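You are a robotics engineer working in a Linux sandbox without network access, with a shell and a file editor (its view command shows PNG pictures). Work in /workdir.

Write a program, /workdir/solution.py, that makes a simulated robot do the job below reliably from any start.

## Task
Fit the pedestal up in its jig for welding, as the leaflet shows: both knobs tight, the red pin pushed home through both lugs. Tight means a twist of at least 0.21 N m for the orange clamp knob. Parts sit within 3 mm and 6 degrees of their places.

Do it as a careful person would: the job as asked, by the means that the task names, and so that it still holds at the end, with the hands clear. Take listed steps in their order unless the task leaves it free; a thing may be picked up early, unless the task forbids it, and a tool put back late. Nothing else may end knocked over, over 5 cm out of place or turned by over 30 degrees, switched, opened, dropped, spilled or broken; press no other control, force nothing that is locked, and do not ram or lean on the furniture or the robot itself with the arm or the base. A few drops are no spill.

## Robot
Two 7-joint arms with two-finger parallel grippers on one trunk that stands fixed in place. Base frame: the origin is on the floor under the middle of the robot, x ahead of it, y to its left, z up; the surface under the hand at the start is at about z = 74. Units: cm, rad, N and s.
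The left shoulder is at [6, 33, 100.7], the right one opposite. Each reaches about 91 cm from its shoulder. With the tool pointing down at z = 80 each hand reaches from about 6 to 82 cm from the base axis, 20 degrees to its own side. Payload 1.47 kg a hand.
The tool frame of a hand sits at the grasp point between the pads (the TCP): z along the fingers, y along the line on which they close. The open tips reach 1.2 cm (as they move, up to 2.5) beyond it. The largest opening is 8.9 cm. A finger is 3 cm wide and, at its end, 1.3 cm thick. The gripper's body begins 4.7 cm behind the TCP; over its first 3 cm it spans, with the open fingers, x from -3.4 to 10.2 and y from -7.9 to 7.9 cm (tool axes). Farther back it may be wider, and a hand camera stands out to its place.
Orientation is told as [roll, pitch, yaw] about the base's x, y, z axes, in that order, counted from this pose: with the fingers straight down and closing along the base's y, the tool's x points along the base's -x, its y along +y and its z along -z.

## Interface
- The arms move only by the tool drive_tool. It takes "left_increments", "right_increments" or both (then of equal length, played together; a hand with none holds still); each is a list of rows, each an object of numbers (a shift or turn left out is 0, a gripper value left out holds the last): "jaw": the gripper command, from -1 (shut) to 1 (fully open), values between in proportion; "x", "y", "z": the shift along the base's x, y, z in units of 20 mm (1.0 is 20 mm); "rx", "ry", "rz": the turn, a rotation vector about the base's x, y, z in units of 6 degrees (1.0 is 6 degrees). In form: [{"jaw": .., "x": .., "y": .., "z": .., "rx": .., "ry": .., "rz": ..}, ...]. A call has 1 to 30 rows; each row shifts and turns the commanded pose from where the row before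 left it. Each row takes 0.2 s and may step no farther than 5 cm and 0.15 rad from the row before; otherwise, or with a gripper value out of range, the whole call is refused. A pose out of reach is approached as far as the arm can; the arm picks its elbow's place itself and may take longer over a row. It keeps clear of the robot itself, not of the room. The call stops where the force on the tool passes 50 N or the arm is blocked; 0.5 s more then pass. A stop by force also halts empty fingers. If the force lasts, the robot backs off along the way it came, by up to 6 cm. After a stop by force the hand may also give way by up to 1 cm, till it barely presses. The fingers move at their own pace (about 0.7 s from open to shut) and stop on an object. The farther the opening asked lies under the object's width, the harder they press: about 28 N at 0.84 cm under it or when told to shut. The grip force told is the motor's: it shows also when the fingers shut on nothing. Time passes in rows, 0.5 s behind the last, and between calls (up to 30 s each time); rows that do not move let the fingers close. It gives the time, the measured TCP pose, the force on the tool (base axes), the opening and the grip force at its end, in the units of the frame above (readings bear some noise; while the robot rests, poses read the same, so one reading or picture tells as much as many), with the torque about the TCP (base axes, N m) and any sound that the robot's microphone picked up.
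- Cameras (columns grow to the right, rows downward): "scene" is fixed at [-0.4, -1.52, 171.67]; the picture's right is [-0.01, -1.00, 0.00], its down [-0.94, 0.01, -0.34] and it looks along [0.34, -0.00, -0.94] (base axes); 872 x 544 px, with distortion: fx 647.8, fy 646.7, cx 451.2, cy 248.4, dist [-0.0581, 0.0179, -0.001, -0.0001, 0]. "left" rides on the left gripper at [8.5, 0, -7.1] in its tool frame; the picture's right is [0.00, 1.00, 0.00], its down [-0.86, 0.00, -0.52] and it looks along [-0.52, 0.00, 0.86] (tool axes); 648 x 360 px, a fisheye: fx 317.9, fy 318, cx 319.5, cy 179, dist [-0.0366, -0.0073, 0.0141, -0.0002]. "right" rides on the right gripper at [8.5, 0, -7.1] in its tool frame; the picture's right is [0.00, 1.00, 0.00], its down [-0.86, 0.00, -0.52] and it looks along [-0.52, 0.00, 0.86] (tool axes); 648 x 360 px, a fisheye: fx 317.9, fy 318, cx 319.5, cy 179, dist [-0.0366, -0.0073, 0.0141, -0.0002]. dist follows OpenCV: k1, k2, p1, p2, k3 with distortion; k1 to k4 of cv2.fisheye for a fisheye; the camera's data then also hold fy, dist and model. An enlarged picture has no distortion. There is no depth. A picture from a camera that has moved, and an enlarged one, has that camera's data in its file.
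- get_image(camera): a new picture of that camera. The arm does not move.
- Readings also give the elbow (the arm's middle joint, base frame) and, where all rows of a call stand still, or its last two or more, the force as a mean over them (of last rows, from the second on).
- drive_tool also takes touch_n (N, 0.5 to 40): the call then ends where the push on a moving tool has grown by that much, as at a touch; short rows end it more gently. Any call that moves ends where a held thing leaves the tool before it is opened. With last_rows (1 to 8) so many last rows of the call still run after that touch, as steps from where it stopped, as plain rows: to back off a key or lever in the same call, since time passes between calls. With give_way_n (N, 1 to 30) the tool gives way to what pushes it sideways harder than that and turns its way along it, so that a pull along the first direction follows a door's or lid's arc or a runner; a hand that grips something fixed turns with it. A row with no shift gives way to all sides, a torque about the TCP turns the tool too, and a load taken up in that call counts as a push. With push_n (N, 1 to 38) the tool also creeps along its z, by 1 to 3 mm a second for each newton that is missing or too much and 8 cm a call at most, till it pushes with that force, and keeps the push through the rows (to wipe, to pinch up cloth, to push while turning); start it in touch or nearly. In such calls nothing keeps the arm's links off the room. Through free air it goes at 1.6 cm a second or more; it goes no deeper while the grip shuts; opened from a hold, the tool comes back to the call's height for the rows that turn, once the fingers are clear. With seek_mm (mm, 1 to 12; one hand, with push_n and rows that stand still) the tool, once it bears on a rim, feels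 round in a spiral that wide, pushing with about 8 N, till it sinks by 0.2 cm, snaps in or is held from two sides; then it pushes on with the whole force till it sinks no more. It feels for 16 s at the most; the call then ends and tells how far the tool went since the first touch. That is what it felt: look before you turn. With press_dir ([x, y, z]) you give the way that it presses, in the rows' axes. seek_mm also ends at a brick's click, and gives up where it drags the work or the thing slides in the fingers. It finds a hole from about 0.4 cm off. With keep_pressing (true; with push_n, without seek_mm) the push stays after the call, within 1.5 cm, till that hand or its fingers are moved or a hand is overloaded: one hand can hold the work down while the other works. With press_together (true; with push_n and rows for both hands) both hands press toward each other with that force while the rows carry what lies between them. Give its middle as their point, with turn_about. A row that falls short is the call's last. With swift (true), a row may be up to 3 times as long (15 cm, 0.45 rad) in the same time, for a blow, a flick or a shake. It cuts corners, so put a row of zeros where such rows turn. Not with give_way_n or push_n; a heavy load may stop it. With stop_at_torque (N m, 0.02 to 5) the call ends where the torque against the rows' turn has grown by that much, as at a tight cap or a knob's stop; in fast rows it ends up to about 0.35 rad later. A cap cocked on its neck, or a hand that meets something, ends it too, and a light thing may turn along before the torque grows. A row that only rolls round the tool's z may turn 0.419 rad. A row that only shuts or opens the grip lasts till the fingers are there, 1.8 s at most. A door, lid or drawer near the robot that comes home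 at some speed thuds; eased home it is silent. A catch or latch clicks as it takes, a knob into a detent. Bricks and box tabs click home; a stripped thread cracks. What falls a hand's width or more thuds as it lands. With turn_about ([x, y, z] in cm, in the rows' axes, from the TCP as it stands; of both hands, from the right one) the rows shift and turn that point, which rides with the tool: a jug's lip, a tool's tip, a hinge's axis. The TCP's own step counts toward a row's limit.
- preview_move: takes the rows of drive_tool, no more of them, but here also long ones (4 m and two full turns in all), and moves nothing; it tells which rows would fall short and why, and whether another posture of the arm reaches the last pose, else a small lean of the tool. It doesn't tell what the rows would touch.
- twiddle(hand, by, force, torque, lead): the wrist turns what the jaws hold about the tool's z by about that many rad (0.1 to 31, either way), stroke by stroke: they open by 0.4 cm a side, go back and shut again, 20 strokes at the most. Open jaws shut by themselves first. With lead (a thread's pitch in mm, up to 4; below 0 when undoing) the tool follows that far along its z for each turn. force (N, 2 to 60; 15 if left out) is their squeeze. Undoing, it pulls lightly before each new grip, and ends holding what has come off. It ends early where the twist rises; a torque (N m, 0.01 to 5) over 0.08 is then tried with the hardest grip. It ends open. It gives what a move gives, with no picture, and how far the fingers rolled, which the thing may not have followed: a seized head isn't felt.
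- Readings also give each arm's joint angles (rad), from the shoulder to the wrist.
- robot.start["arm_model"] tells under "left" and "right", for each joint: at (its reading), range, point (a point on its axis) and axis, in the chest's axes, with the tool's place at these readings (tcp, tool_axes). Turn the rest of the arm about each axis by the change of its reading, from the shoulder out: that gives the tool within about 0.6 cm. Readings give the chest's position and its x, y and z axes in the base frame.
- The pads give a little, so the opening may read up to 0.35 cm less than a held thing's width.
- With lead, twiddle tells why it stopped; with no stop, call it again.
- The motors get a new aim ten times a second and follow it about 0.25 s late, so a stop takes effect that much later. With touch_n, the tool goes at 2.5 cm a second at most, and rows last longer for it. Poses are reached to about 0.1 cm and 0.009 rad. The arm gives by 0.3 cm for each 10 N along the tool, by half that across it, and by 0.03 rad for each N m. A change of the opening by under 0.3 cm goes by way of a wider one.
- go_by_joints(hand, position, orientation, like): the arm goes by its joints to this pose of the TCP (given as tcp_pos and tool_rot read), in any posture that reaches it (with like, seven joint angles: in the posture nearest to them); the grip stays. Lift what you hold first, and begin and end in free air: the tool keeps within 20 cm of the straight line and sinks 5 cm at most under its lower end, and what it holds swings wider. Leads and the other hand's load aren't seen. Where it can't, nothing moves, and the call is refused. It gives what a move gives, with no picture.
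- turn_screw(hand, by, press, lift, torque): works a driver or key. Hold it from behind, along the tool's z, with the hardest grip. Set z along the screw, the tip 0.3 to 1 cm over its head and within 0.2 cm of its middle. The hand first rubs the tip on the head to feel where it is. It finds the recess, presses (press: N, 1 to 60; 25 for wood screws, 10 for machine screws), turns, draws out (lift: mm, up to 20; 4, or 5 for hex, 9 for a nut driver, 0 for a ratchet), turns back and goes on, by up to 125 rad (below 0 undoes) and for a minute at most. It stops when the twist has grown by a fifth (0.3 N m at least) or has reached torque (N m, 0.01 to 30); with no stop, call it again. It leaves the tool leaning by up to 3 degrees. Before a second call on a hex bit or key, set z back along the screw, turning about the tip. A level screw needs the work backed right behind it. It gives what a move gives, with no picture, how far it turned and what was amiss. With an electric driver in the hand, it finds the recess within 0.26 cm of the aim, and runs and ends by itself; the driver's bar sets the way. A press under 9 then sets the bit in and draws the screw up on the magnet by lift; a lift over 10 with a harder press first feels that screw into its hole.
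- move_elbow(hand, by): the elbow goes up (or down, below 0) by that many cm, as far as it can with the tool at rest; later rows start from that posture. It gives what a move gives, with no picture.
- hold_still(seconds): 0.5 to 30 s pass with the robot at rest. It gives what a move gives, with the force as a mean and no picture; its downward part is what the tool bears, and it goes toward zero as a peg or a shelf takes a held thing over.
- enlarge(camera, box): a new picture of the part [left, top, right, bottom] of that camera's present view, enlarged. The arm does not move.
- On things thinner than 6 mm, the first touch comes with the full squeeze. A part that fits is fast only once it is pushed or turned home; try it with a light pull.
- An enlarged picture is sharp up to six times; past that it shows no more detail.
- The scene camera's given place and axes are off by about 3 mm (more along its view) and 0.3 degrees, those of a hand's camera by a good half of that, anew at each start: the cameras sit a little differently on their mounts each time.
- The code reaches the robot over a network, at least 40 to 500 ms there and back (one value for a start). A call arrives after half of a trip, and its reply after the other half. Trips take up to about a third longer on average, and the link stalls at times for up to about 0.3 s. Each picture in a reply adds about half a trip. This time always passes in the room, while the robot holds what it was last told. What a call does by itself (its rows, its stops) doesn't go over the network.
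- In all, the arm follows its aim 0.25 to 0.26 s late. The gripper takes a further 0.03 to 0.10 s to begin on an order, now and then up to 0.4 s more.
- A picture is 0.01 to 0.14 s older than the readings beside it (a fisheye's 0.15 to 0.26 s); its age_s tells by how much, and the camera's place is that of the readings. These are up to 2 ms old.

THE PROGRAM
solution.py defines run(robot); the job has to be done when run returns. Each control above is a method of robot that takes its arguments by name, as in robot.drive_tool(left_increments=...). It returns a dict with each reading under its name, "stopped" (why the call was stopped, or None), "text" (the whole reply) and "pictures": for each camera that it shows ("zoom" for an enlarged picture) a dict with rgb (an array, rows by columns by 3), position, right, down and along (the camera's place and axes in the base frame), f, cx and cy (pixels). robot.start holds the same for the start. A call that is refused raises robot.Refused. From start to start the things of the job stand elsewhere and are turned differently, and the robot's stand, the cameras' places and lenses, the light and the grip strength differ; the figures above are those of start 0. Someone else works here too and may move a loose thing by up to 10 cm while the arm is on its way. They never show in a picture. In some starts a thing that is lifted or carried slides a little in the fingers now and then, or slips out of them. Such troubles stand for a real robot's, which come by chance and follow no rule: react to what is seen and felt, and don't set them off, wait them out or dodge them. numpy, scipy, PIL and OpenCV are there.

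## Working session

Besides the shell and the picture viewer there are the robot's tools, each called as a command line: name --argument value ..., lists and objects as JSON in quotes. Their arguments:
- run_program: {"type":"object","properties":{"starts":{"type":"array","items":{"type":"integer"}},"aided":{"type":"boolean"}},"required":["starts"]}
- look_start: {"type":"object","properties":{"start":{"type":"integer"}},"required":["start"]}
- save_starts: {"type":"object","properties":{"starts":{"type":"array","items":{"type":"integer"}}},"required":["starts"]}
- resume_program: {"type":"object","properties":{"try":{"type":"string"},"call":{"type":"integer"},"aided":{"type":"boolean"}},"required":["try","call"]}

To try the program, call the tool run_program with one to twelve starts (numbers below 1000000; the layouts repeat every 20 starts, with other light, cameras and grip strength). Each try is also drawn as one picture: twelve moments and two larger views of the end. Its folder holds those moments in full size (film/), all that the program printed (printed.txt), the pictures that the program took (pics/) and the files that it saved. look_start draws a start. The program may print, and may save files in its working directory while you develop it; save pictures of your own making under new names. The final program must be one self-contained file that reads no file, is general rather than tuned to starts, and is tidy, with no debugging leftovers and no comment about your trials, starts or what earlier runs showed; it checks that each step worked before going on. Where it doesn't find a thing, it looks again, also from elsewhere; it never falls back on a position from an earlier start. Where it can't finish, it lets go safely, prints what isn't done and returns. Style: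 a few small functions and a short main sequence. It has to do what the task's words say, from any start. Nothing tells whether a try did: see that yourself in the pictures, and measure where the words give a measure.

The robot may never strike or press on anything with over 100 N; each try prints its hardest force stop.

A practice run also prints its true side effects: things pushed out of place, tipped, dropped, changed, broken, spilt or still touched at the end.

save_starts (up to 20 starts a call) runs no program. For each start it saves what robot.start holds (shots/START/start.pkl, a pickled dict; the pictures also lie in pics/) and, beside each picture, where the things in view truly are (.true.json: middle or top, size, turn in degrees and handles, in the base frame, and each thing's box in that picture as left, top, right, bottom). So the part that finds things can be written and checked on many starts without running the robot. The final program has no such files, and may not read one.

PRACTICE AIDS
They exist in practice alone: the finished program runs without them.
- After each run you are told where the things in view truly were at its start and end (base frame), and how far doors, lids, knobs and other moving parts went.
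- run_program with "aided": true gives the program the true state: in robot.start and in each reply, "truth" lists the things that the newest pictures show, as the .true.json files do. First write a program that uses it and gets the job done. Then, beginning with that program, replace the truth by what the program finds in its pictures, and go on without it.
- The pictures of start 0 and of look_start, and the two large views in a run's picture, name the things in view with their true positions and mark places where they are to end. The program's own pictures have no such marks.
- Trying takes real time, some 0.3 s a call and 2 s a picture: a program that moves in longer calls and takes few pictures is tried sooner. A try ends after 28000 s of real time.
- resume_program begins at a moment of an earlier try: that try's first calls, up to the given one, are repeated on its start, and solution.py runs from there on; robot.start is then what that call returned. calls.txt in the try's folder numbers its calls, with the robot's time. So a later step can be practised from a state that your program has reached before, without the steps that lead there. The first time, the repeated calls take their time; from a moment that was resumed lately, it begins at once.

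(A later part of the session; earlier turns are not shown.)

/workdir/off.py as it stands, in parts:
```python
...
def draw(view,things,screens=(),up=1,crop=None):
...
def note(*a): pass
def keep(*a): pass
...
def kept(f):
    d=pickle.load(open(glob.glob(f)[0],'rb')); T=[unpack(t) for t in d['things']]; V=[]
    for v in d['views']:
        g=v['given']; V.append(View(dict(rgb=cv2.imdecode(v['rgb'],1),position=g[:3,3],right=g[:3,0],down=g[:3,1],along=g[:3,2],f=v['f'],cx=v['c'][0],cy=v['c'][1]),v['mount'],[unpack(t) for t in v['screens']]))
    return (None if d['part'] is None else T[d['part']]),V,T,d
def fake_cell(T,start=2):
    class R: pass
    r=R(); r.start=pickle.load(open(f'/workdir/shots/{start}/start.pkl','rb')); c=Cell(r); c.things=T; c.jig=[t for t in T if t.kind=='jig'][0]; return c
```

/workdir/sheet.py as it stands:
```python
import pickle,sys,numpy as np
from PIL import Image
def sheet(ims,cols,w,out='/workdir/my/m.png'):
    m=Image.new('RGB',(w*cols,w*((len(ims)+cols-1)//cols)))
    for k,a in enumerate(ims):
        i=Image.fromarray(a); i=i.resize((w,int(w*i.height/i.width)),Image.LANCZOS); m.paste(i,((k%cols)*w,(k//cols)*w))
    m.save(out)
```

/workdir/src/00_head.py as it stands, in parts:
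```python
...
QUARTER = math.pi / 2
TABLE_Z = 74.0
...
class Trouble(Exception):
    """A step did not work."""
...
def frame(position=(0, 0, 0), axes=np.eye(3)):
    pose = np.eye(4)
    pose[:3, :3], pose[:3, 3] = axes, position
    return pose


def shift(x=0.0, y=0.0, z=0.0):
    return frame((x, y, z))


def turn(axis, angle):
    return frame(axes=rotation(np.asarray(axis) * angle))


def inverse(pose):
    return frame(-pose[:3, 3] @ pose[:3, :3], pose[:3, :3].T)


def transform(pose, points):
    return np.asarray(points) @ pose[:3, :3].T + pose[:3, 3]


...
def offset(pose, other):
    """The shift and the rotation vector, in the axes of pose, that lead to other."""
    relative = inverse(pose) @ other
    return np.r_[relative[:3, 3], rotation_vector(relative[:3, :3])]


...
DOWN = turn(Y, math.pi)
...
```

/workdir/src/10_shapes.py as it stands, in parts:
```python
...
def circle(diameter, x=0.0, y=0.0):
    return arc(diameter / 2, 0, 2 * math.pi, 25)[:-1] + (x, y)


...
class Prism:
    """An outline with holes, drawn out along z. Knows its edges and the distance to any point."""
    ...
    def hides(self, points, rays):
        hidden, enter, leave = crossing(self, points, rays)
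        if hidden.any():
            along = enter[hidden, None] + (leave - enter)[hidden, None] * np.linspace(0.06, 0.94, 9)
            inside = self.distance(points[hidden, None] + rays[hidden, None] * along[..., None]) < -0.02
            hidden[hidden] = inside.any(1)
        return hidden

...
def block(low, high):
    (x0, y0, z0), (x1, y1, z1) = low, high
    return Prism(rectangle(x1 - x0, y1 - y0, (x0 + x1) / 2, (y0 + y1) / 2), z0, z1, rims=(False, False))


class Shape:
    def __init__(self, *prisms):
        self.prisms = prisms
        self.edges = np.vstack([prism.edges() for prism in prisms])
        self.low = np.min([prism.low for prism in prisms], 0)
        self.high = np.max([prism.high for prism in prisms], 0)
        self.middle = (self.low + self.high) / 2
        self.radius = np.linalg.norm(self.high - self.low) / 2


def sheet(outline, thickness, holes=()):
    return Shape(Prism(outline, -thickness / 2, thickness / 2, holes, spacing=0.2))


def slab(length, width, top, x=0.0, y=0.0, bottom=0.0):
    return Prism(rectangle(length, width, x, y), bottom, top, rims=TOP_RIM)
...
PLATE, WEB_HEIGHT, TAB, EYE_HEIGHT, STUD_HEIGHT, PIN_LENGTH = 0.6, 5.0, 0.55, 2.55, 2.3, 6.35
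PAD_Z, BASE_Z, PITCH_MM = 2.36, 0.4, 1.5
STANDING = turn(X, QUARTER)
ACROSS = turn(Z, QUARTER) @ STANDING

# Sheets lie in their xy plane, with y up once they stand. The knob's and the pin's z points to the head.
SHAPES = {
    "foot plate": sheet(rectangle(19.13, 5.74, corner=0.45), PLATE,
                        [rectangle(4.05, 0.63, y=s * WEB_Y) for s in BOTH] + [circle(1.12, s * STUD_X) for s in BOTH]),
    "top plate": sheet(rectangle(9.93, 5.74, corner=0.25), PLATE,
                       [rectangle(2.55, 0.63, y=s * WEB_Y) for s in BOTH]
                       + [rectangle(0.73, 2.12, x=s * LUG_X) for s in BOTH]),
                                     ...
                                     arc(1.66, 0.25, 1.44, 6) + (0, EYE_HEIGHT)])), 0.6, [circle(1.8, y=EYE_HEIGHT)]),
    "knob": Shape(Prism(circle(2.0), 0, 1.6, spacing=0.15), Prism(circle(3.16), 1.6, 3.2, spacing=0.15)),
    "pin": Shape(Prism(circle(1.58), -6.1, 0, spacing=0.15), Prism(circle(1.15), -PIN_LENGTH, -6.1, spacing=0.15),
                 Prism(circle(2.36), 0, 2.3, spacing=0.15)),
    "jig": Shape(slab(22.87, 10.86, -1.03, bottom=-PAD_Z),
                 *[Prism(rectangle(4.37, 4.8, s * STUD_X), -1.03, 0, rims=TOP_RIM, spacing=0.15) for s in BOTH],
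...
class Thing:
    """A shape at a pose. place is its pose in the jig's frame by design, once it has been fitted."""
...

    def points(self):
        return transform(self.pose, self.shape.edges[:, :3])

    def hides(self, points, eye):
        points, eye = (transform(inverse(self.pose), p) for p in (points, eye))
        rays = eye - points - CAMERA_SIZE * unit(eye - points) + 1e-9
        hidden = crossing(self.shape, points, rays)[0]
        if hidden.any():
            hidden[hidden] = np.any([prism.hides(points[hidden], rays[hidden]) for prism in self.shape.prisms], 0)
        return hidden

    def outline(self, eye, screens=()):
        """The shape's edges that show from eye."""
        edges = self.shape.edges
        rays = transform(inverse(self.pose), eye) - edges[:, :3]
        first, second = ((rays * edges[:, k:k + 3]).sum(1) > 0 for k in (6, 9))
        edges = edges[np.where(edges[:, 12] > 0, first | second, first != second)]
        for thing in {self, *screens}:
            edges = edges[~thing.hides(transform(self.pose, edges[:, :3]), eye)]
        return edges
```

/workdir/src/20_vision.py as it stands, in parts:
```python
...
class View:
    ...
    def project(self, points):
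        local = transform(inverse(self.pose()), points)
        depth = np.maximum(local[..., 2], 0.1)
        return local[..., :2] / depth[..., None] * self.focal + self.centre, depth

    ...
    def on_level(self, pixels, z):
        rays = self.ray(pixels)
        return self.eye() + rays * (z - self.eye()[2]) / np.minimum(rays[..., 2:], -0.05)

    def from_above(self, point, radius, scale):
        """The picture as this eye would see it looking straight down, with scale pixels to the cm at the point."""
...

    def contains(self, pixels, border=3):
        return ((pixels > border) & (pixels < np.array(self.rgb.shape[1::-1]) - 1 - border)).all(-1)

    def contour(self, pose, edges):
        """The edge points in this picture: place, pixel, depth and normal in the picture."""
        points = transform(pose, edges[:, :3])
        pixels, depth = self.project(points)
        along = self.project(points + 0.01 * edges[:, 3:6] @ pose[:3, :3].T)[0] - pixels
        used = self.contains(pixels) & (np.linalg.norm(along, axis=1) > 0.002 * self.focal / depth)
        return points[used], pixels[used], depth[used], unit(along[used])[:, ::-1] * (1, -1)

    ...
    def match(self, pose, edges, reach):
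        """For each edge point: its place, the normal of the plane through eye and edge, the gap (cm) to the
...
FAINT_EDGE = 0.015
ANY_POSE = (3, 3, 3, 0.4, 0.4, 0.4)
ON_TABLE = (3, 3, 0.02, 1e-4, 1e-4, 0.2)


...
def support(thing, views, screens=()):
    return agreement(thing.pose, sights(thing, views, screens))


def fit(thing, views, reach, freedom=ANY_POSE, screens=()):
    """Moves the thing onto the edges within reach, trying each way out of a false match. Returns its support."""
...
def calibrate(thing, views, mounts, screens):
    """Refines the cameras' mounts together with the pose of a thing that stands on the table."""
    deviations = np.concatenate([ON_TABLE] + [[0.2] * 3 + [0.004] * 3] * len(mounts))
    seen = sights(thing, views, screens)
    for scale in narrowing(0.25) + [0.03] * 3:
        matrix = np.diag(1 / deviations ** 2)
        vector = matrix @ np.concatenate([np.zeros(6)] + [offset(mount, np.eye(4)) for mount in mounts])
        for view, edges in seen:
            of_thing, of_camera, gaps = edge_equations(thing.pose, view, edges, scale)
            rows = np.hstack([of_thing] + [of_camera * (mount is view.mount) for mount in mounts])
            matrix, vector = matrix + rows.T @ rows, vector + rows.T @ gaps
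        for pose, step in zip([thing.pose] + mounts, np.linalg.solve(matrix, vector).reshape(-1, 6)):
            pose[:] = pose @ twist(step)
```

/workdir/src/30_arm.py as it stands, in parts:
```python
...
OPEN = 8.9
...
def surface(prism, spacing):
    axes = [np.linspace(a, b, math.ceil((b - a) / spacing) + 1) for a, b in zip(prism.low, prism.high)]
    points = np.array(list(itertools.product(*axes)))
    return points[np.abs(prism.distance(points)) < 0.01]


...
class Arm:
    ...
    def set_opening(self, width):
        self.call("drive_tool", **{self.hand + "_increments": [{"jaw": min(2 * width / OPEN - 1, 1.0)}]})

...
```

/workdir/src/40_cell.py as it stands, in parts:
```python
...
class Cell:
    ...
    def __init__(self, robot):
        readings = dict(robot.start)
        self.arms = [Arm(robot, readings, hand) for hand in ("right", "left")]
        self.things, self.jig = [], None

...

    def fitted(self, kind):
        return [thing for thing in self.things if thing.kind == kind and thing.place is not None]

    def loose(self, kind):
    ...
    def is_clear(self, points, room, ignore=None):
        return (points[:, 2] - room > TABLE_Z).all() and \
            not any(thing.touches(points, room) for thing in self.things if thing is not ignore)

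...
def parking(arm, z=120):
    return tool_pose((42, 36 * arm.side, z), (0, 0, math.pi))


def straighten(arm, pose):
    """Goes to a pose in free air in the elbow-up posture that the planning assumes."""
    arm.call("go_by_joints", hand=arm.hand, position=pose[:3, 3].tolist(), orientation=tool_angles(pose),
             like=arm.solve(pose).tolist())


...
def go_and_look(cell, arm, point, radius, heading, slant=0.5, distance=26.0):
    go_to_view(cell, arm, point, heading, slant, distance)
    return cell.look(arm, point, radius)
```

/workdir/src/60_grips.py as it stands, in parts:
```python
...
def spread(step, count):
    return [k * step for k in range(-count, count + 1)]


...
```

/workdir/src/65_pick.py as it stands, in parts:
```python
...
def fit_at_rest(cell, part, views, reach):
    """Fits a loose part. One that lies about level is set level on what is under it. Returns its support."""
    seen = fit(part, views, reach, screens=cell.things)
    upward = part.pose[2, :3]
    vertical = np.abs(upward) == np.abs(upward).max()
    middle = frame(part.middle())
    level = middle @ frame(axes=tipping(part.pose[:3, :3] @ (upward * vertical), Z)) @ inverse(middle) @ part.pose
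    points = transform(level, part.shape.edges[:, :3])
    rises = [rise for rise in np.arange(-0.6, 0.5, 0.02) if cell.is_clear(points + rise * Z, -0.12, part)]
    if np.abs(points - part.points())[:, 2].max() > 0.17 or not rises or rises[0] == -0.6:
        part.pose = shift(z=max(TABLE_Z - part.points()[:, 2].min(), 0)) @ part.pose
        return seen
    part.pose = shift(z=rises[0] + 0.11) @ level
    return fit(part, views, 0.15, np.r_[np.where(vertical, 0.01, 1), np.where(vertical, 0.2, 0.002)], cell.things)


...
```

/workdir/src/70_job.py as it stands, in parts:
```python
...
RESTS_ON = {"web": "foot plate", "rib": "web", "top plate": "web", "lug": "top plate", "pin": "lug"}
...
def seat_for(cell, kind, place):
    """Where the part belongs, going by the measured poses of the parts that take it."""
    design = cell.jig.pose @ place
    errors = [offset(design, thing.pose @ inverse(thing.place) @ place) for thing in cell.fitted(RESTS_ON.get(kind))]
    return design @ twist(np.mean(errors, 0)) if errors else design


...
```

```bash
cd /workdir && python3 - <<'E'
s=open('src/10_shapes.py').read()
s=s.replace('''        self.radius = np.linalg.norm(self.high - self.low) / 2
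''','''        self.radius = np.linalg.norm(self.high - self.low) / 2

    def facing(self, eye):
        """The edges that are turned toward eye."""
        rays = eye - self.edges[:, :3]
        first, second = ((rays * self.edges[:, k:k + 3]).sum(1) > 0 for k in (6, 9))
        return self.edges[np.where(self.edges[:, 12] > 0, first | second, first != second)]
''')
a=s.index('        edges = self.shape.edges\n        rays = transform'); b=s.index('        for thing in {self')
s=s[:a]+'        edges = self.shape.facing(transform(inverse(self.pose), eye))\n'+s[b:]
a=s.index('    "knob": Shape('); b=s.index('    "jig": Shape(')
s=s[:a]+'''    "knob": Shape(Prism(circle(3.16), 1.6, 3.2, spacing=0.15), Prism(circle(2.0), 0, 1.6, spacing=0.15)),
    "pin": Shape(Prism(circle(2.36), 0, 2.3, spacing=0.15), Prism(circle(1.58), -6.1, 0, spacing=0.15),
                 Prism(circle(1.15), -PIN_LENGTH, -6.1, spacing=0.15)),
'''+s[b:]
s=s.replace("# Sheets lie in their xy plane, with y up once they stand. The knob's and the pin's z points to the head.",
"# Sheets lie in their xy plane, with y up once they stand. The knob's and the pin's z points to the head.\n# A thing is told by the colour of its first prism.")
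open('src/10_shapes.py','w').write(s)
s=open('src/20_vision.py').read()
s=s.replace('''ON_TABLE = (3, 3, 0.02, 1e-4, 1e-4, 0.2)
''','''

def sliding(pose):
    """The freedom of a thing that rests level."""
    vertical = np.abs(pose[2, :3]) > 0.7
    return np.r_[np.where(vertical, 0.005, 3), np.where(vertical, 0.2, 1e-4)]
''').replace("np.concatenate([ON_TABLE] +","np.concatenate([sliding(thing.pose)] +")
s=s.replace('''    def contains(self''','''    def colours(self):
        """A mask for each colour, judged against the wood of the table to take out the camera's cast."""
        red, green, blue = np.log(cv2.blur(self.rgb.astype(np.float32), (3, 3)) + 8).transpose(2, 0, 1)
        warmth, lit = red - blue, red > 3.5
        warmth += 0.42 - np.median(np.r_[warmth[lit & (warmth > 0.22) & (warmth < 0.7)], [0.42] * 1000])
        return {"steel": lit & (warmth < 0.04), "pale": lit & (warmth < 0.24), "wood": lit & (abs(warmth - 0.48) < 0.21),
                "orange": (warmth > 0.9) & (red - green < 0.66 * warmth),
                "red": (warmth > 0.6) & (red - green > 0.66 * warmth)}

    def contains(self''')
open('src/20_vision.py','w').write(s)
s=open('src/65_pick.py').read()
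s=s.replace("return fit(part, views, 0.15, np.r_[np.where(vertical, 0.01, 1), np.where(vertical, 0.2, 0.002)], cell.things)","return fit(part, views, 0.15, sliding(part.pose), cell.things)")
open('src/65_pick.py','w').write(s)
E
cat > src/50_search.py <<'E'
# ---------------------------------------------------------------- finding things

CHART_RADIUS, CHART_SCALE, PATCH, DIRECTIONS = 32, 4, 32, 12
COLOURS = {"jig": "pale", "leaflet": "pale", "rack": "pale", "tray": "pale", "pin rest": "pale",
           "knob": "orange", "pin": "red"}
LYING = turn(Y, QUARTER)


class Chart:
    """A picture as seen from above, with maps of its colours and of its edges in each direction."""

    def __init__(self, view):
        self.view = view
        middle = view.on_level(np.array(view.rgb.shape[1::-1]) / 2, TABLE_Z)
        self.above, fine = (view.from_above(middle, CHART_RADIUS, k * CHART_SCALE) for k in (1, 2))
        power, angle = cv2.cartToPolar(*cv2.split(fine.gradient))
        weight = power / (power + (2 * FAINT_EDGE) ** 2)
        edges = [cv2.dilate(weight * (np.cos(angle - 2 * math.pi * k / DIRECTIONS) > 0.8), np.ones((3, 3)))[::2, ::2]
                 for k in range(DIRECTIONS)]
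        self.edges = [cv2.GaussianBlur(edge, (0, 0), 0.7) - cv2.blur(edge, (13, 13)) for edge in edges]
        self.colours = self.above.colours()

    def guesses(self, kind, poses):
        """For each patch that has the thing's colour, the best match of these poses moved level: (score, pose)."""
        shape, colour = SHAPES[kind], self.colours[COLOURS.get(kind, "steel")]
        layers = np.pad(np.array(self.edges + [colour], np.float32), [(0, 0)] + [(PATCH // 2, PATCH // 2)] * 2)
        windows = np.lib.stride_tricks.sliding_window_view(layers, (PATCH, PATCH), (1, 2))
        body, eye = surface(shape.prisms[0], shape.radius / 4), self.above.eye()
        body = body.mean(0) + 0.75 * (body - body.mean(0))
        for row, column in itertools.product(range(0, len(colour), PATCH), repeat=2):
            if colour[row:row + PATCH, column:column + PATCH].sum() < 20:
                continue
            centre, best = np.array([column, row]) + PATCH // 2, (0, None)
            for pose in poses:
                pose = frame(self.above.on_level(centre, pose[2, 3]) - pose[:3, 3]) @ pose
                edges = shape.facing(transform(inverse(pose), eye))
                edges = edges[transform(pose, edges[:, :3])[:, 2] < pose[2, 3] + 6]
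                edges, points = edges[::len(edges) // 100 + 1], transform(pose, body)
                _, pixels, _, normals = self.above.contour(pose, edges)
                layer = np.round(np.arctan2(*normals.T[::-1]) * DIRECTIONS / math.pi).astype(int) % DIRECTIONS
                inner = np.clip(self.above.project(points)[0], 0, len(colour) - 1)
                scores = windows[(layer, *np.round(pixels).astype(int).T[::-1])].sum(0) / len(edges) \
                    * (0.2 + windows[(DIRECTIONS, *np.round(inner).astype(int).T[::-1])].mean(0))
                if scores.max() > best[0]:
                    pixel = np.array(np.unravel_index(scores.argmax(), scores.shape)[::-1]) + (column, row)
                    best = scores.max(), frame(self.above.on_level(pixel, pose[2, 3]) - pose[:3, 3]) @ pose
            if best[0]:
                yield best


def resting(kind, attitudes, headings=None, level=TABLE_Z):
    """The poses in which a thing rests on a level, in these attitudes, turned to these headings or to any."""
    shape = SHAPES[kind]
    if headings is None:
        headings = np.arange(0, 2 * math.pi, min(0.8 / shape.radius, 0.2))
    return [shift(z=level - min(transform(attitude, shape.edges[:, :3])[:, 2].min(), shape.low[2] * (kind == "jig")))
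            @ turn(Z, heading) @ attitude for attitude in attitudes for heading in headings]


def colour_share(cell, thing, charts):
    """How much of what shows of the thing has its colour."""
    body = surface(thing.shape.prisms[0], thing.shape.radius / 8)
    points, hits = transform(thing.pose, body.mean(0) + 0.8 * (body - body.mean(0))), []
    for chart in charts:
        pixels = np.round(chart.above.project(points)[0]).astype(int)
        shown = chart.above.contains(pixels) & chart.view.contains(chart.view.project(points)[0])
        for screen in chart.view.screens + cell.things:
            shown &= ~screen.hides(points, chart.view.eye())
        hits += list(chart.colours[COLOURS.get(thing.kind, "steel")][tuple(pixels[shown].T[::-1])])
    return sum(hits) / max(len(hits), 10)


def find(cell, charts, kind, poses, fixed=False):
    """The best match in the charts that is not a known thing, or None. A loose thing may lie on others."""
    guesses = [(score, pose, chart.view) for chart in charts for score, pose in chart.guesses(kind, poses)]
    views, matches = [chart.view for chart in charts], []
    for score, pose, view in sorted(guesses, key=lambda guess: -guess[0]):
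        ray = view.eye() - pose[:3, 3]
        raised = (Thing(kind, frame(rise * ray / ray[2]) @ pose) for rise in np.arange(0, 0.1 if fixed else 2.6, 0.5))
        thing = next((each for each in raised if cell.is_clear(each.points()[::3], -0.24)), None)
        if thing:
            fit(thing, [view], 0.5, sliding(pose) if fixed else (1, 1, 0.5, 0.2, 0.2, 0.2), cell.things)
            seen = fit(thing, views, 0.4, sliding(pose) if fixed else ANY_POSE, cell.things)
            matches.append((seen * min(colour_share(cell, thing, charts) + 0.3, 1), thing))
            note("  guess", kind, score, seen, matches[-1][0], thing.middle())
        if len(matches) == 5:
            break
    quality, thing = max(matches, key=lambda match: match[0], default=(0, None))
    return thing if quality > FOUND else None


FOUND = 0.45
UPRIGHT = [np.eye(4)]
RACK_SLOTS = [*[("web", shift(x, 0, BASE_Z + TAB) @ STANDING) for x in (4.65, 16.65)],
              *[("rib", shift(x, 0, BASE_Z) @ ACROSS) for x in (-4.85, -9.85)],
              *[("lug", shift(x, 0, BASE_Z + TAB) @ ACROSS) for x in (-15.35, -20.35)]]


def survey(cell):
    right, left = cell.arms
    for arm in (left, right):
        straighten(arm, parking(arm, 112))
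    stations = [(left, 24, -QUARTER, 0.2), (left, 4, -QUARTER, 0.2), (right, -18, -QUARTER, 0.2), (right, -42, -QUARTER, 0.4)]
    views = [go_and_look(cell, arm, (44, y, TABLE_Z), 27, heading, slant, 46.0) for arm, y, heading, slant in stations]
    keep(cell, "survey", None, views)


E
cat > t10.py <<'E'
import off
from off import *
off.note=lambda *a: print(*[round(float(x),2) if isinstance(x,(float,np.floating)) else x for x in a])
p,V,T,d=kept('runs/007*/k001*')
cell=fake_cell([Thing('jig',np.eye(4))]); cell.things=[]
t=time.time(); C=[Chart(v) for v in V]; print(time.time()-t)
sq=np.arange(4)*QUARTER
for kind,poses,fixed in [('jig',resting('jig',UPRIGHT),1),('leaflet',resting('leaflet',[STANDING],np.arange(-.4,.4,.03)),1),('rack',resting('rack',UPRIGHT,sq),1),('tray',resting('tray',UPRIGHT,sq),1),('pin rest',resting('pin rest',UPRIGHT,sq),1),
   ('foot plate',resting('foot plate',UPRIGHT),0),('top plate',resting('top plate',UPRIGHT),0),('knob',resting('knob',UPRIGHT,[0]),0),('knob',resting('knob',UPRIGHT,[0]),0),('pin',resting('pin',[LYING]),0)]:
    t=time.time(); th=find(cell,C,kind,poses,fixed); print(kind,th and th.pose[:3,3],'%.1fs'%(time.time()-t))
    if th: cell.things.append(th)
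contact([draw(v,cell.things,cell.things) for v in V],2,648)
E
python3 t10.py
```

```text
0.5916922092437744
  guess jig 0.48 0.73 0.73 [ 36.871 -12.893  76.31 ]
  guess jig 0.46 0.73 0.73 [ 36.872 -12.893  76.31 ]
  guess jig 0.43 0.73 0.73 [ 36.871 -12.893  76.31 ]
  guess jig 0.2 0.43 0.43 [ 36.873 -14.048  76.31 ]
  guess jig 0.18 0.25 0.25 [ 35.728 -12.771  76.31 ]
jig [ 36.871 -12.893  76.36 ] 22.1s
  guess leaflet 0.34 0.42 0.41 [57.955 -6.632 87.25 ]
  guess leaflet 0.3 0.71 0.71 [70.749 -8.264 87.25 ]
  guess leaflet 0.29 0.71 0.71 [70.749 -8.264 87.25 ]
  guess leaflet 0.28 0.13 0.13 [40.857 -0.982 87.25 ]
  guess leaflet 0.25 0.38 0.38 [65.121 -4.044 87.25 ]
leaflet [61.509 -7.821 74.   ] 5.5s
  guess rack 0.29 0.47 0.47 [52.23 -7.82 74.85]
  guess rack 0.28 0.47 0.47 [52.229 -7.818 74.849]
  guess rack 0.25 0.51 0.51 [52.243 -8.523 74.85 ]
  guess rack 0.21 0.38 0.38 [ 52.262 -12.308  74.85 ]
  guess rack 0.21 0.3 0.3 [52.18   1.585 74.85 ]
rack [52.243 -8.523 74.   ] 5.9s
  guess tray 0.42 0.45 0.45 [36.368 11.538 74.7  ]
  guess tray 0.4 0.38 0.38 [36.366 11.343 74.7  ]
  guess tray 0.19 0.46 0.46 [36.368 11.55  74.7  ]
  guess tray 0.18 0.25 0.24 [36.379  6.37  74.7  ]
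  guess tray 0.17 0.21 0.21 [35.062 11.343 74.7  ]
tray [36.368 11.55  74.   ] 3.4s
  guess pin rest 0.39 0.2 0.06 [53.984 -0.673 75.2  ]
  guess pin rest 0.36 0.35 0.35 [54.022 32.358 75.2  ]
  guess pin rest 0.36 0.42 0.13 [ 52.15  -29.901  75.2  ]
  guess pin rest 0.35 0.35 0.11 [32.726 17.915 75.2  ]
  guess pin rest 0.34 0.35 0.11 [32.726 17.915 75.2  ]
pin rest None 3.2s
  guess foot plate 0.47 0.56 0.56 [39.314  5.544 75.399]
  guess foot plate 0.32 0.52 0.52 [39.45   5.688 75.29 ]
  guess foot plate 0.28 0.74 0.74 [39.362  5.47  74.84 ]
  guess foot plate 0.23 0.39 0.39 [ 39.413 -10.932  76.475]
  guess foot plate 0.22 0.36 0.36 [ 39.465 -10.262  77.636]
foot plate [39.362  5.47  74.84 ] 14.9s
  guess top plate 0.52 0.59 0.59 [26.916 -6.745 74.06 ]
  guess top plate 0.49 0.61 0.61 [27.035 -6.729 74.38 ]
  guess top plate 0.46 0.61 0.61 [27.034 -6.73  74.377]
  guess top plate 0.37 0.6 0.6 [26.918 -6.746 74.048]
  guess top plate 0.23 0.36 0.36 [39.498  5.652 75.618]
top plate [27.034 -6.73  74.377] 11.7s
  guess knob 0.51 0.69 0.69 [ 31.19  -42.219  75.269]
  guess knob 0.5 0.58 0.58 [ 21.693 -22.611  75.367]
  guess knob 0.49 0.57 0.57 [ 21.684 -22.618  75.35 ]
  guess knob 0.43 0.69 0.69 [ 31.197 -42.211  75.282]
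  guess knob 0.25 0.54 0.54 [ 21.895 -22.578  75.767]
knob [ 31.244 -42.183  73.67 ] 3.4s
  guess knob 0.51 0.4 0.4 [ 31.98  -40.386  78.028]
  guess knob 0.5 0.58 0.58 [ 21.693 -22.611  75.367]
  guess knob 0.49 0.57 0.57 [ 21.684 -22.618  75.35 ]
  guess knob 0.25 0.54 0.54 [ 21.895 -22.578  75.767]
  guess knob 0.17 0.34 0.14 [ 38.346 -19.34   77.711]
knob [ 21.723 -22.558  73.768] 3.6s
  guess pin 0.26 0.34 0.34 [ 37.15  -40.645  76.185]
  guess pin 0.23 0.53 0.51 [ 40.291 -36.953  76.182]
  guess pin 0.2 0.36 0.36 [34.812 33.056 73.857]
  guess pin 0.2 0.4 0.4 [34.881 39.396 74.249]
  guess pin 0.16 0.33 0.3 [ 40.326 -43.493  76.01 ]
pin [ 40.323 -38.977  76.232] 4.6s
```

```bash
cd /workdir && python3 - <<'E'
s=open('src/50_search.py').read()
a=s.index('def resting('); b=s.index('def colour_share(')
s=s[:a]+'''def resting(kind, attitudes=UPRIGHT, headings=None, level=TABLE_Z):
    """The poses in which a thing rests on a level, in these attitudes, turned to these headings or to any."""
    shape = SHAPES[kind]
    if headings is None:
        headings = np.arange(0, math.pi if kind in TWO_FOLD else 2 * math.pi, min(0.8 / shape.radius, 0.2))
    return [shift(z=level - transform(attitude, [shape.low, shape.high])[:, 2].min()) @ turn(Z, heading) @ attitude
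            for attitude in attitudes for heading in headings]


'''+s[b:]
s=s.replace('''COLOURS = {"jig": "pale", "leaflet": "pale", "rack": "pale", "tray": "pale", "pin rest": "pale",
           "knob": "orange", "pin": "red"}
LYING = turn(Y, QUARTER)
''','''COLOURS = {"jig": "pale", "leaflet": "pale", "rack": "pale", "tray": "pale", "knob": "orange", "pin": "red"}
TWO_FOLD = ("jig", "foot plate", "top plate")
UPRIGHT, LYING = [np.eye(4)], [turn(Y, QUARTER)]
ATTITUDES = {"foot plate": UPRIGHT, "top plate": UPRIGHT, "knob": UPRIGHT + LYING + [DOWN], "pin": LYING,
             **{kind: UPRIGHT + [STANDING] for kind in ("web", "rib", "lug")}}
RACK_SLOTS = [*[("web", shift(x, 0, BASE_Z + TAB) @ STANDING) for x in (4.65, 16.65)],
              *[("rib", shift(x, 0, BASE_Z) @ ACROSS) for x in (-4.85, -9.85)],
              *[("lug", shift(x, 0, BASE_Z + TAB) @ ACROSS) for x in (-15.35, -20.35)]]
FOUND = 0.45
''')
s=s.replace('''    def __init__(self, view):
        self.view = view
''','''    def __init__(self, cell, view):
        self.view = view
''').replace('''        self.colours = self.above.colours()
''','''        places = self.above.on_level(np.dstack(np.indices(edges[0].shape)[::-1]), TABLE_Z + 3)
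        on_table = (places[..., :2] > cell.corner - 2).all(-1)
        self.colours = {name: mask & on_table for name, mask in self.above.colours().items()}
''')
a=s.index('    quality, thing = max(matches')
s=s[:a]+'''    quality, thing = max(matches, key=lambda match: match[0], default=(0, None))
    note("find", kind, quality, thing and thing.pose[:3, 3], np.array(sorted(round(m[0], 2) for m in matches)))
    if quality < FOUND - 0.1 * fixed:
        return None
    cell.things.append(thing)
    return thing


def look_over_table(cell, x, heading):
    right, left = cell.arms
    stations = [(left, 24, 0.2), (left, 4, 0.2), (right, -18, 0.2), (right, -42, 0.4)]
    views = [go_and_look(cell, arm, (x, y, TABLE_Z), 27, heading if slant < 0.3 else -QUARTER, slant, 46.0)
             for arm, y, slant in stations]
    keep(cell, "survey", None, views)
    return views


def search(cell, kind, near=None):
    """Looks for a loose part: round a place first, then over the whole table from two sides."""
    def pictures():
        if near is not None:
            arm = cell.arms[int(near[1] > cell.jig.pose[1, 3] + 12)]
            arm.set_opening(OPEN)
            yield [go_and_look(cell, arm, near, 17, heading, 0.35, 34.0) for heading in (-1.2, 1.2)]
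        yield look_over_table(cell, 40, math.pi)
        yield look_over_table(cell, 46, 0)

    top = max(thing.points()[:, 2].max() for thing in [cell.jig] + cell.fitted())
    for views in pictures():
        charts = [Chart(cell, view) for view in views]
        keep(cell, "search", None, views)
        for level in (TABLE_Z, cell.jig.pose[2, 3] + PLATE, top - 1):
            if find(cell, charts, kind, resting(kind, ATTITUDES[kind], level=level)):
                return cell.things[-1]
    raise Trouble(f"the {kind} is nowhere to be seen")


def table_map(cell, views):
    """A grid of places on the table's level, and where the pictures show wood and where only something unknown."""
    grid = np.dstack(np.meshgrid(np.arange(10, 80, 0.5), np.arange(-80, 65, 0.5), [TABLE_Z], indexing="ij"))
    points = grid.reshape(-1, 3)
    wood, seen = np.zeros((2, len(points)), bool)
    for view in views:
        pixels = view.project(points)[0]
        shown = view.contains(pixels)
        for thing in view.screens + cell.things:
            shown[shown] = ~thing.hides(points[shown], view.eye())
        wood[shown] |= view.colours()["wood"][tuple(pixels[shown].astype(int).T[::-1])]
        seen |= shown
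    return grid, *(cv2.morphologyEx(mask.reshape(grid.shape[:2]).astype(np.uint8), cv2.MORPH_OPEN, np.ones((7, 7))) > 0
                   for mask in (wood, seen & ~wood))


def mark_table(cell, views):
    """Finds the table's front right corner. Beyond its right end there may be a wall."""
    grid, wood, _ = table_map(cell, views)
    cell.corner = np.percentile(grid[wood][:, :2], 0.3, axis=0)
    cell.things.append(Thing("wall", shift(y=cell.corner[1]), Shape(block((-100, -50, 0), (200, 0, 200)))))


def mark_clutter(cell, views):
    """Takes whatever else stands on the table beside the workplace for a box as high as it is wide."""
    grid, _, unknown = table_map(cell, views)
    unknown &= (grid[..., :2] > cell.corner + 2).all(-1) & (np.abs(grid[..., 1] - cell.jig.pose[1, 3]) > 38)
    count, labels = cv2.connectedComponents(unknown.astype(np.uint8))
    for label in range(1, count):
        low, high = grid[labels == label].min(0), grid[labels == label].max(0)
        height = min(1.3 * (high - low)[:2].min(), 14)
        cell.things.append(Thing("clutter", np.eye(4), Shape(block(low, high + height * Z))))
        note("clutter", low, high)


def calibrate_cameras(cell):
    views = [go_and_look(cell, arm, cell.jig.pose[:3, 3], 13, arm.side * heading, slant, 30.0) for arm in cell.arms
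             for heading, slant in ((-0.8, 0.75), (-2.2, 0.3), (2.2, 0.45), (0.9, 0.3))]
    fit(cell.jig, views, 0.4, sliding(cell.jig.pose), cell.things)
    calibrate(cell.jig, views, [arm.mount for arm in cell.arms], cell.things)
    note("jig", cell.jig.pose[:3, 3], support(cell.jig, views, cell.things), *[offset(np.eye(4), arm.mount) for arm in cell.arms])
    keep(cell, "jig", cell.jig, views)


def find_jig(cell):
    """Finds the jig, with its x to the left, and what may stand in the arms' way. Returns the pictures."""
    for x, heading in ((44, -QUARTER), (40, math.pi)):
        views = look_over_table(cell, x, heading)
        cell.things.clear()
        mark_table(cell, views)
        charts = [Chart(cell, view) for view in views]
        cell.jig = find(cell, charts, "jig", resting("jig"), fixed=True)
        if cell.jig:
            find(cell, charts, "leaflet", resting("leaflet", [STANDING], spread(0.03, 14)), fixed=True)
            mark_clutter(cell, views)
            return views
    raise Trouble("the jig is nowhere to be seen")


def find_parts(cell, views):
    """Finds the stands, which are square with the jig, and the parts. What is missed is searched for later."""
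    charts = [Chart(cell, view) for view in views]
    square = math.atan2(*cell.jig.pose[1::-1, 0]) + QUARTER * np.arange(4)
    rack = find(cell, charts, "rack", resting("rack", headings=square), fixed=True)
    if rack:
        cell.things += [Thing(kind, rack.pose @ slot) for kind, slot in RACK_SLOTS]
        fit(rack, views, 0.3, sliding(rack.pose), cell.things)
        for part, (_, slot) in zip(cell.things[-len(RACK_SLOTS):], RACK_SLOTS):
            part.pose = rack.pose @ slot
    find(cell, charts, "tray", resting("tray", headings=square), fixed=True)
    for kind in ("foot plate", "top plate", "knob", "knob"):
        find(cell, charts, kind, resting(kind, headings=[0] if kind == "knob" else None))
    pin = find(cell, charts, "pin", resting("pin", LYING, level=TABLE_Z + 1.2))
    if pin and pin.middle()[2] > TABLE_Z + 1.8:
        foot = np.r_[transform(pin.pose, -3.2 * Z)[:2], TABLE_Z]
        cell.things.append(Thing("pin rest", frame(foot) @ turn(Z, math.atan2(*-pin.pose[1::-1, 2]))))


def survey(cell):
    for arm in cell.arms[::-1]:
        straighten(arm, parking(arm, 112))
    views = find_jig(cell)
    calibrate_cameras(cell)
    find_parts(cell, views)
    keep(cell, "found", None, views)


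'''
s=s.replace('''            note("  guess", kind, score, seen, matches[-1][0], thing.middle())\n''','')
open('src/50_search.py','w').write(s)
s=open('src/40_cell.py').read()
s=s.replace('self.things, self.jig = [], None','self.things, self.jig, self.corner = [], None, None')
s=s.replace('''    def fitted(self, kind):
        return [thing for thing in self.things if thing.kind == kind and thing.place is not None]
''','''    def fitted(self):
        return [thing for thing in self.things if thing.place is not None]
''')
open('src/40_cell.py','w').write(s)
s=open('src/70_job.py').read()
s=s.replace('''for thing in cell.fitted(RESTS_ON.get(kind))]''','''
              for thing in cell.fitted() if thing.kind == RESTS_ON.get(kind)]''').replace('@ place) \n','@ place)\n')
open('src/70_job.py','w').write(s)
s=open('src/10_shapes.py').read()
s=s.replace('''    def points(self):''','''    def points(self):''')
open('src/10_shapes.py','w').write(s)
E
cat > t10.py <<'E'
import off
from off import *
off.note=lambda *a: print('%.0f'%time.process_time(),*[round(float(x),2) if isinstance(x,(float,np.floating)) else x for x in a])
def test(run,show=True):
    p,V,T,d=kept(f'runs/{run}*/k001*'); _,W,_,_=kept(f'runs/{run}*/k*_jig*')
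    cell=fake_cell([Thing('jig',np.eye(4))]); off.look_over_table=lambda *a:V
    find_jig(cell); print(cell.corner)
    for v,w in zip(V,(W[-1],W[-1],W[0],W[0])): v.mount=w.mount
    find_parts(cell,V)
    contact([draw(v,cell.things,cell.things) for v in V],2,648)
import sys
test(sys.argv[1])
E
python3 t10.py 007
```

```text
14 find jig 0.73 [ 36.871 -12.892  76.36 ] [0.25 0.52 0.73 0.73 0.73]
19 find leaflet 0.71 [61.509 -7.821 74.   ] [0.15 0.41 0.41 0.71 0.71]
20 clutter [52. 29. 74.] [61. 36. 74.]
20 clutter [52. 38. 74.] [60.5 44.5 74. ]
[ 20. -58.]
26 find rack 0.58 [52.359 -8.506 74.   ] [0.36 0.44 0.55 0.58 0.58]
30 find tray 0.56 [36.423 11.514 74.   ] [0.29 0.31 0.53 0.56 0.56]
40 find foot plate 0.72 [39.527  5.592 75.203] [0.32 0.33 0.66 0.72 0.72]
50 find top plate 0.65 [27.155 -6.732 74.463] [0.33 0.64 0.65 0.65 0.65]
56 find knob 0.71 [ 31.371 -42.028  73.908] [0.43 0.68 0.68 0.71 0.71]
62 find knob 0.68 [ 21.876 -22.558  73.95 ] [0.22 0.22 0.43 0.68 0.68]
67 find pin 0.52 [ 40.318 -38.921  76.194] [0.35 0.36 0.36 0.39 0.52]
```

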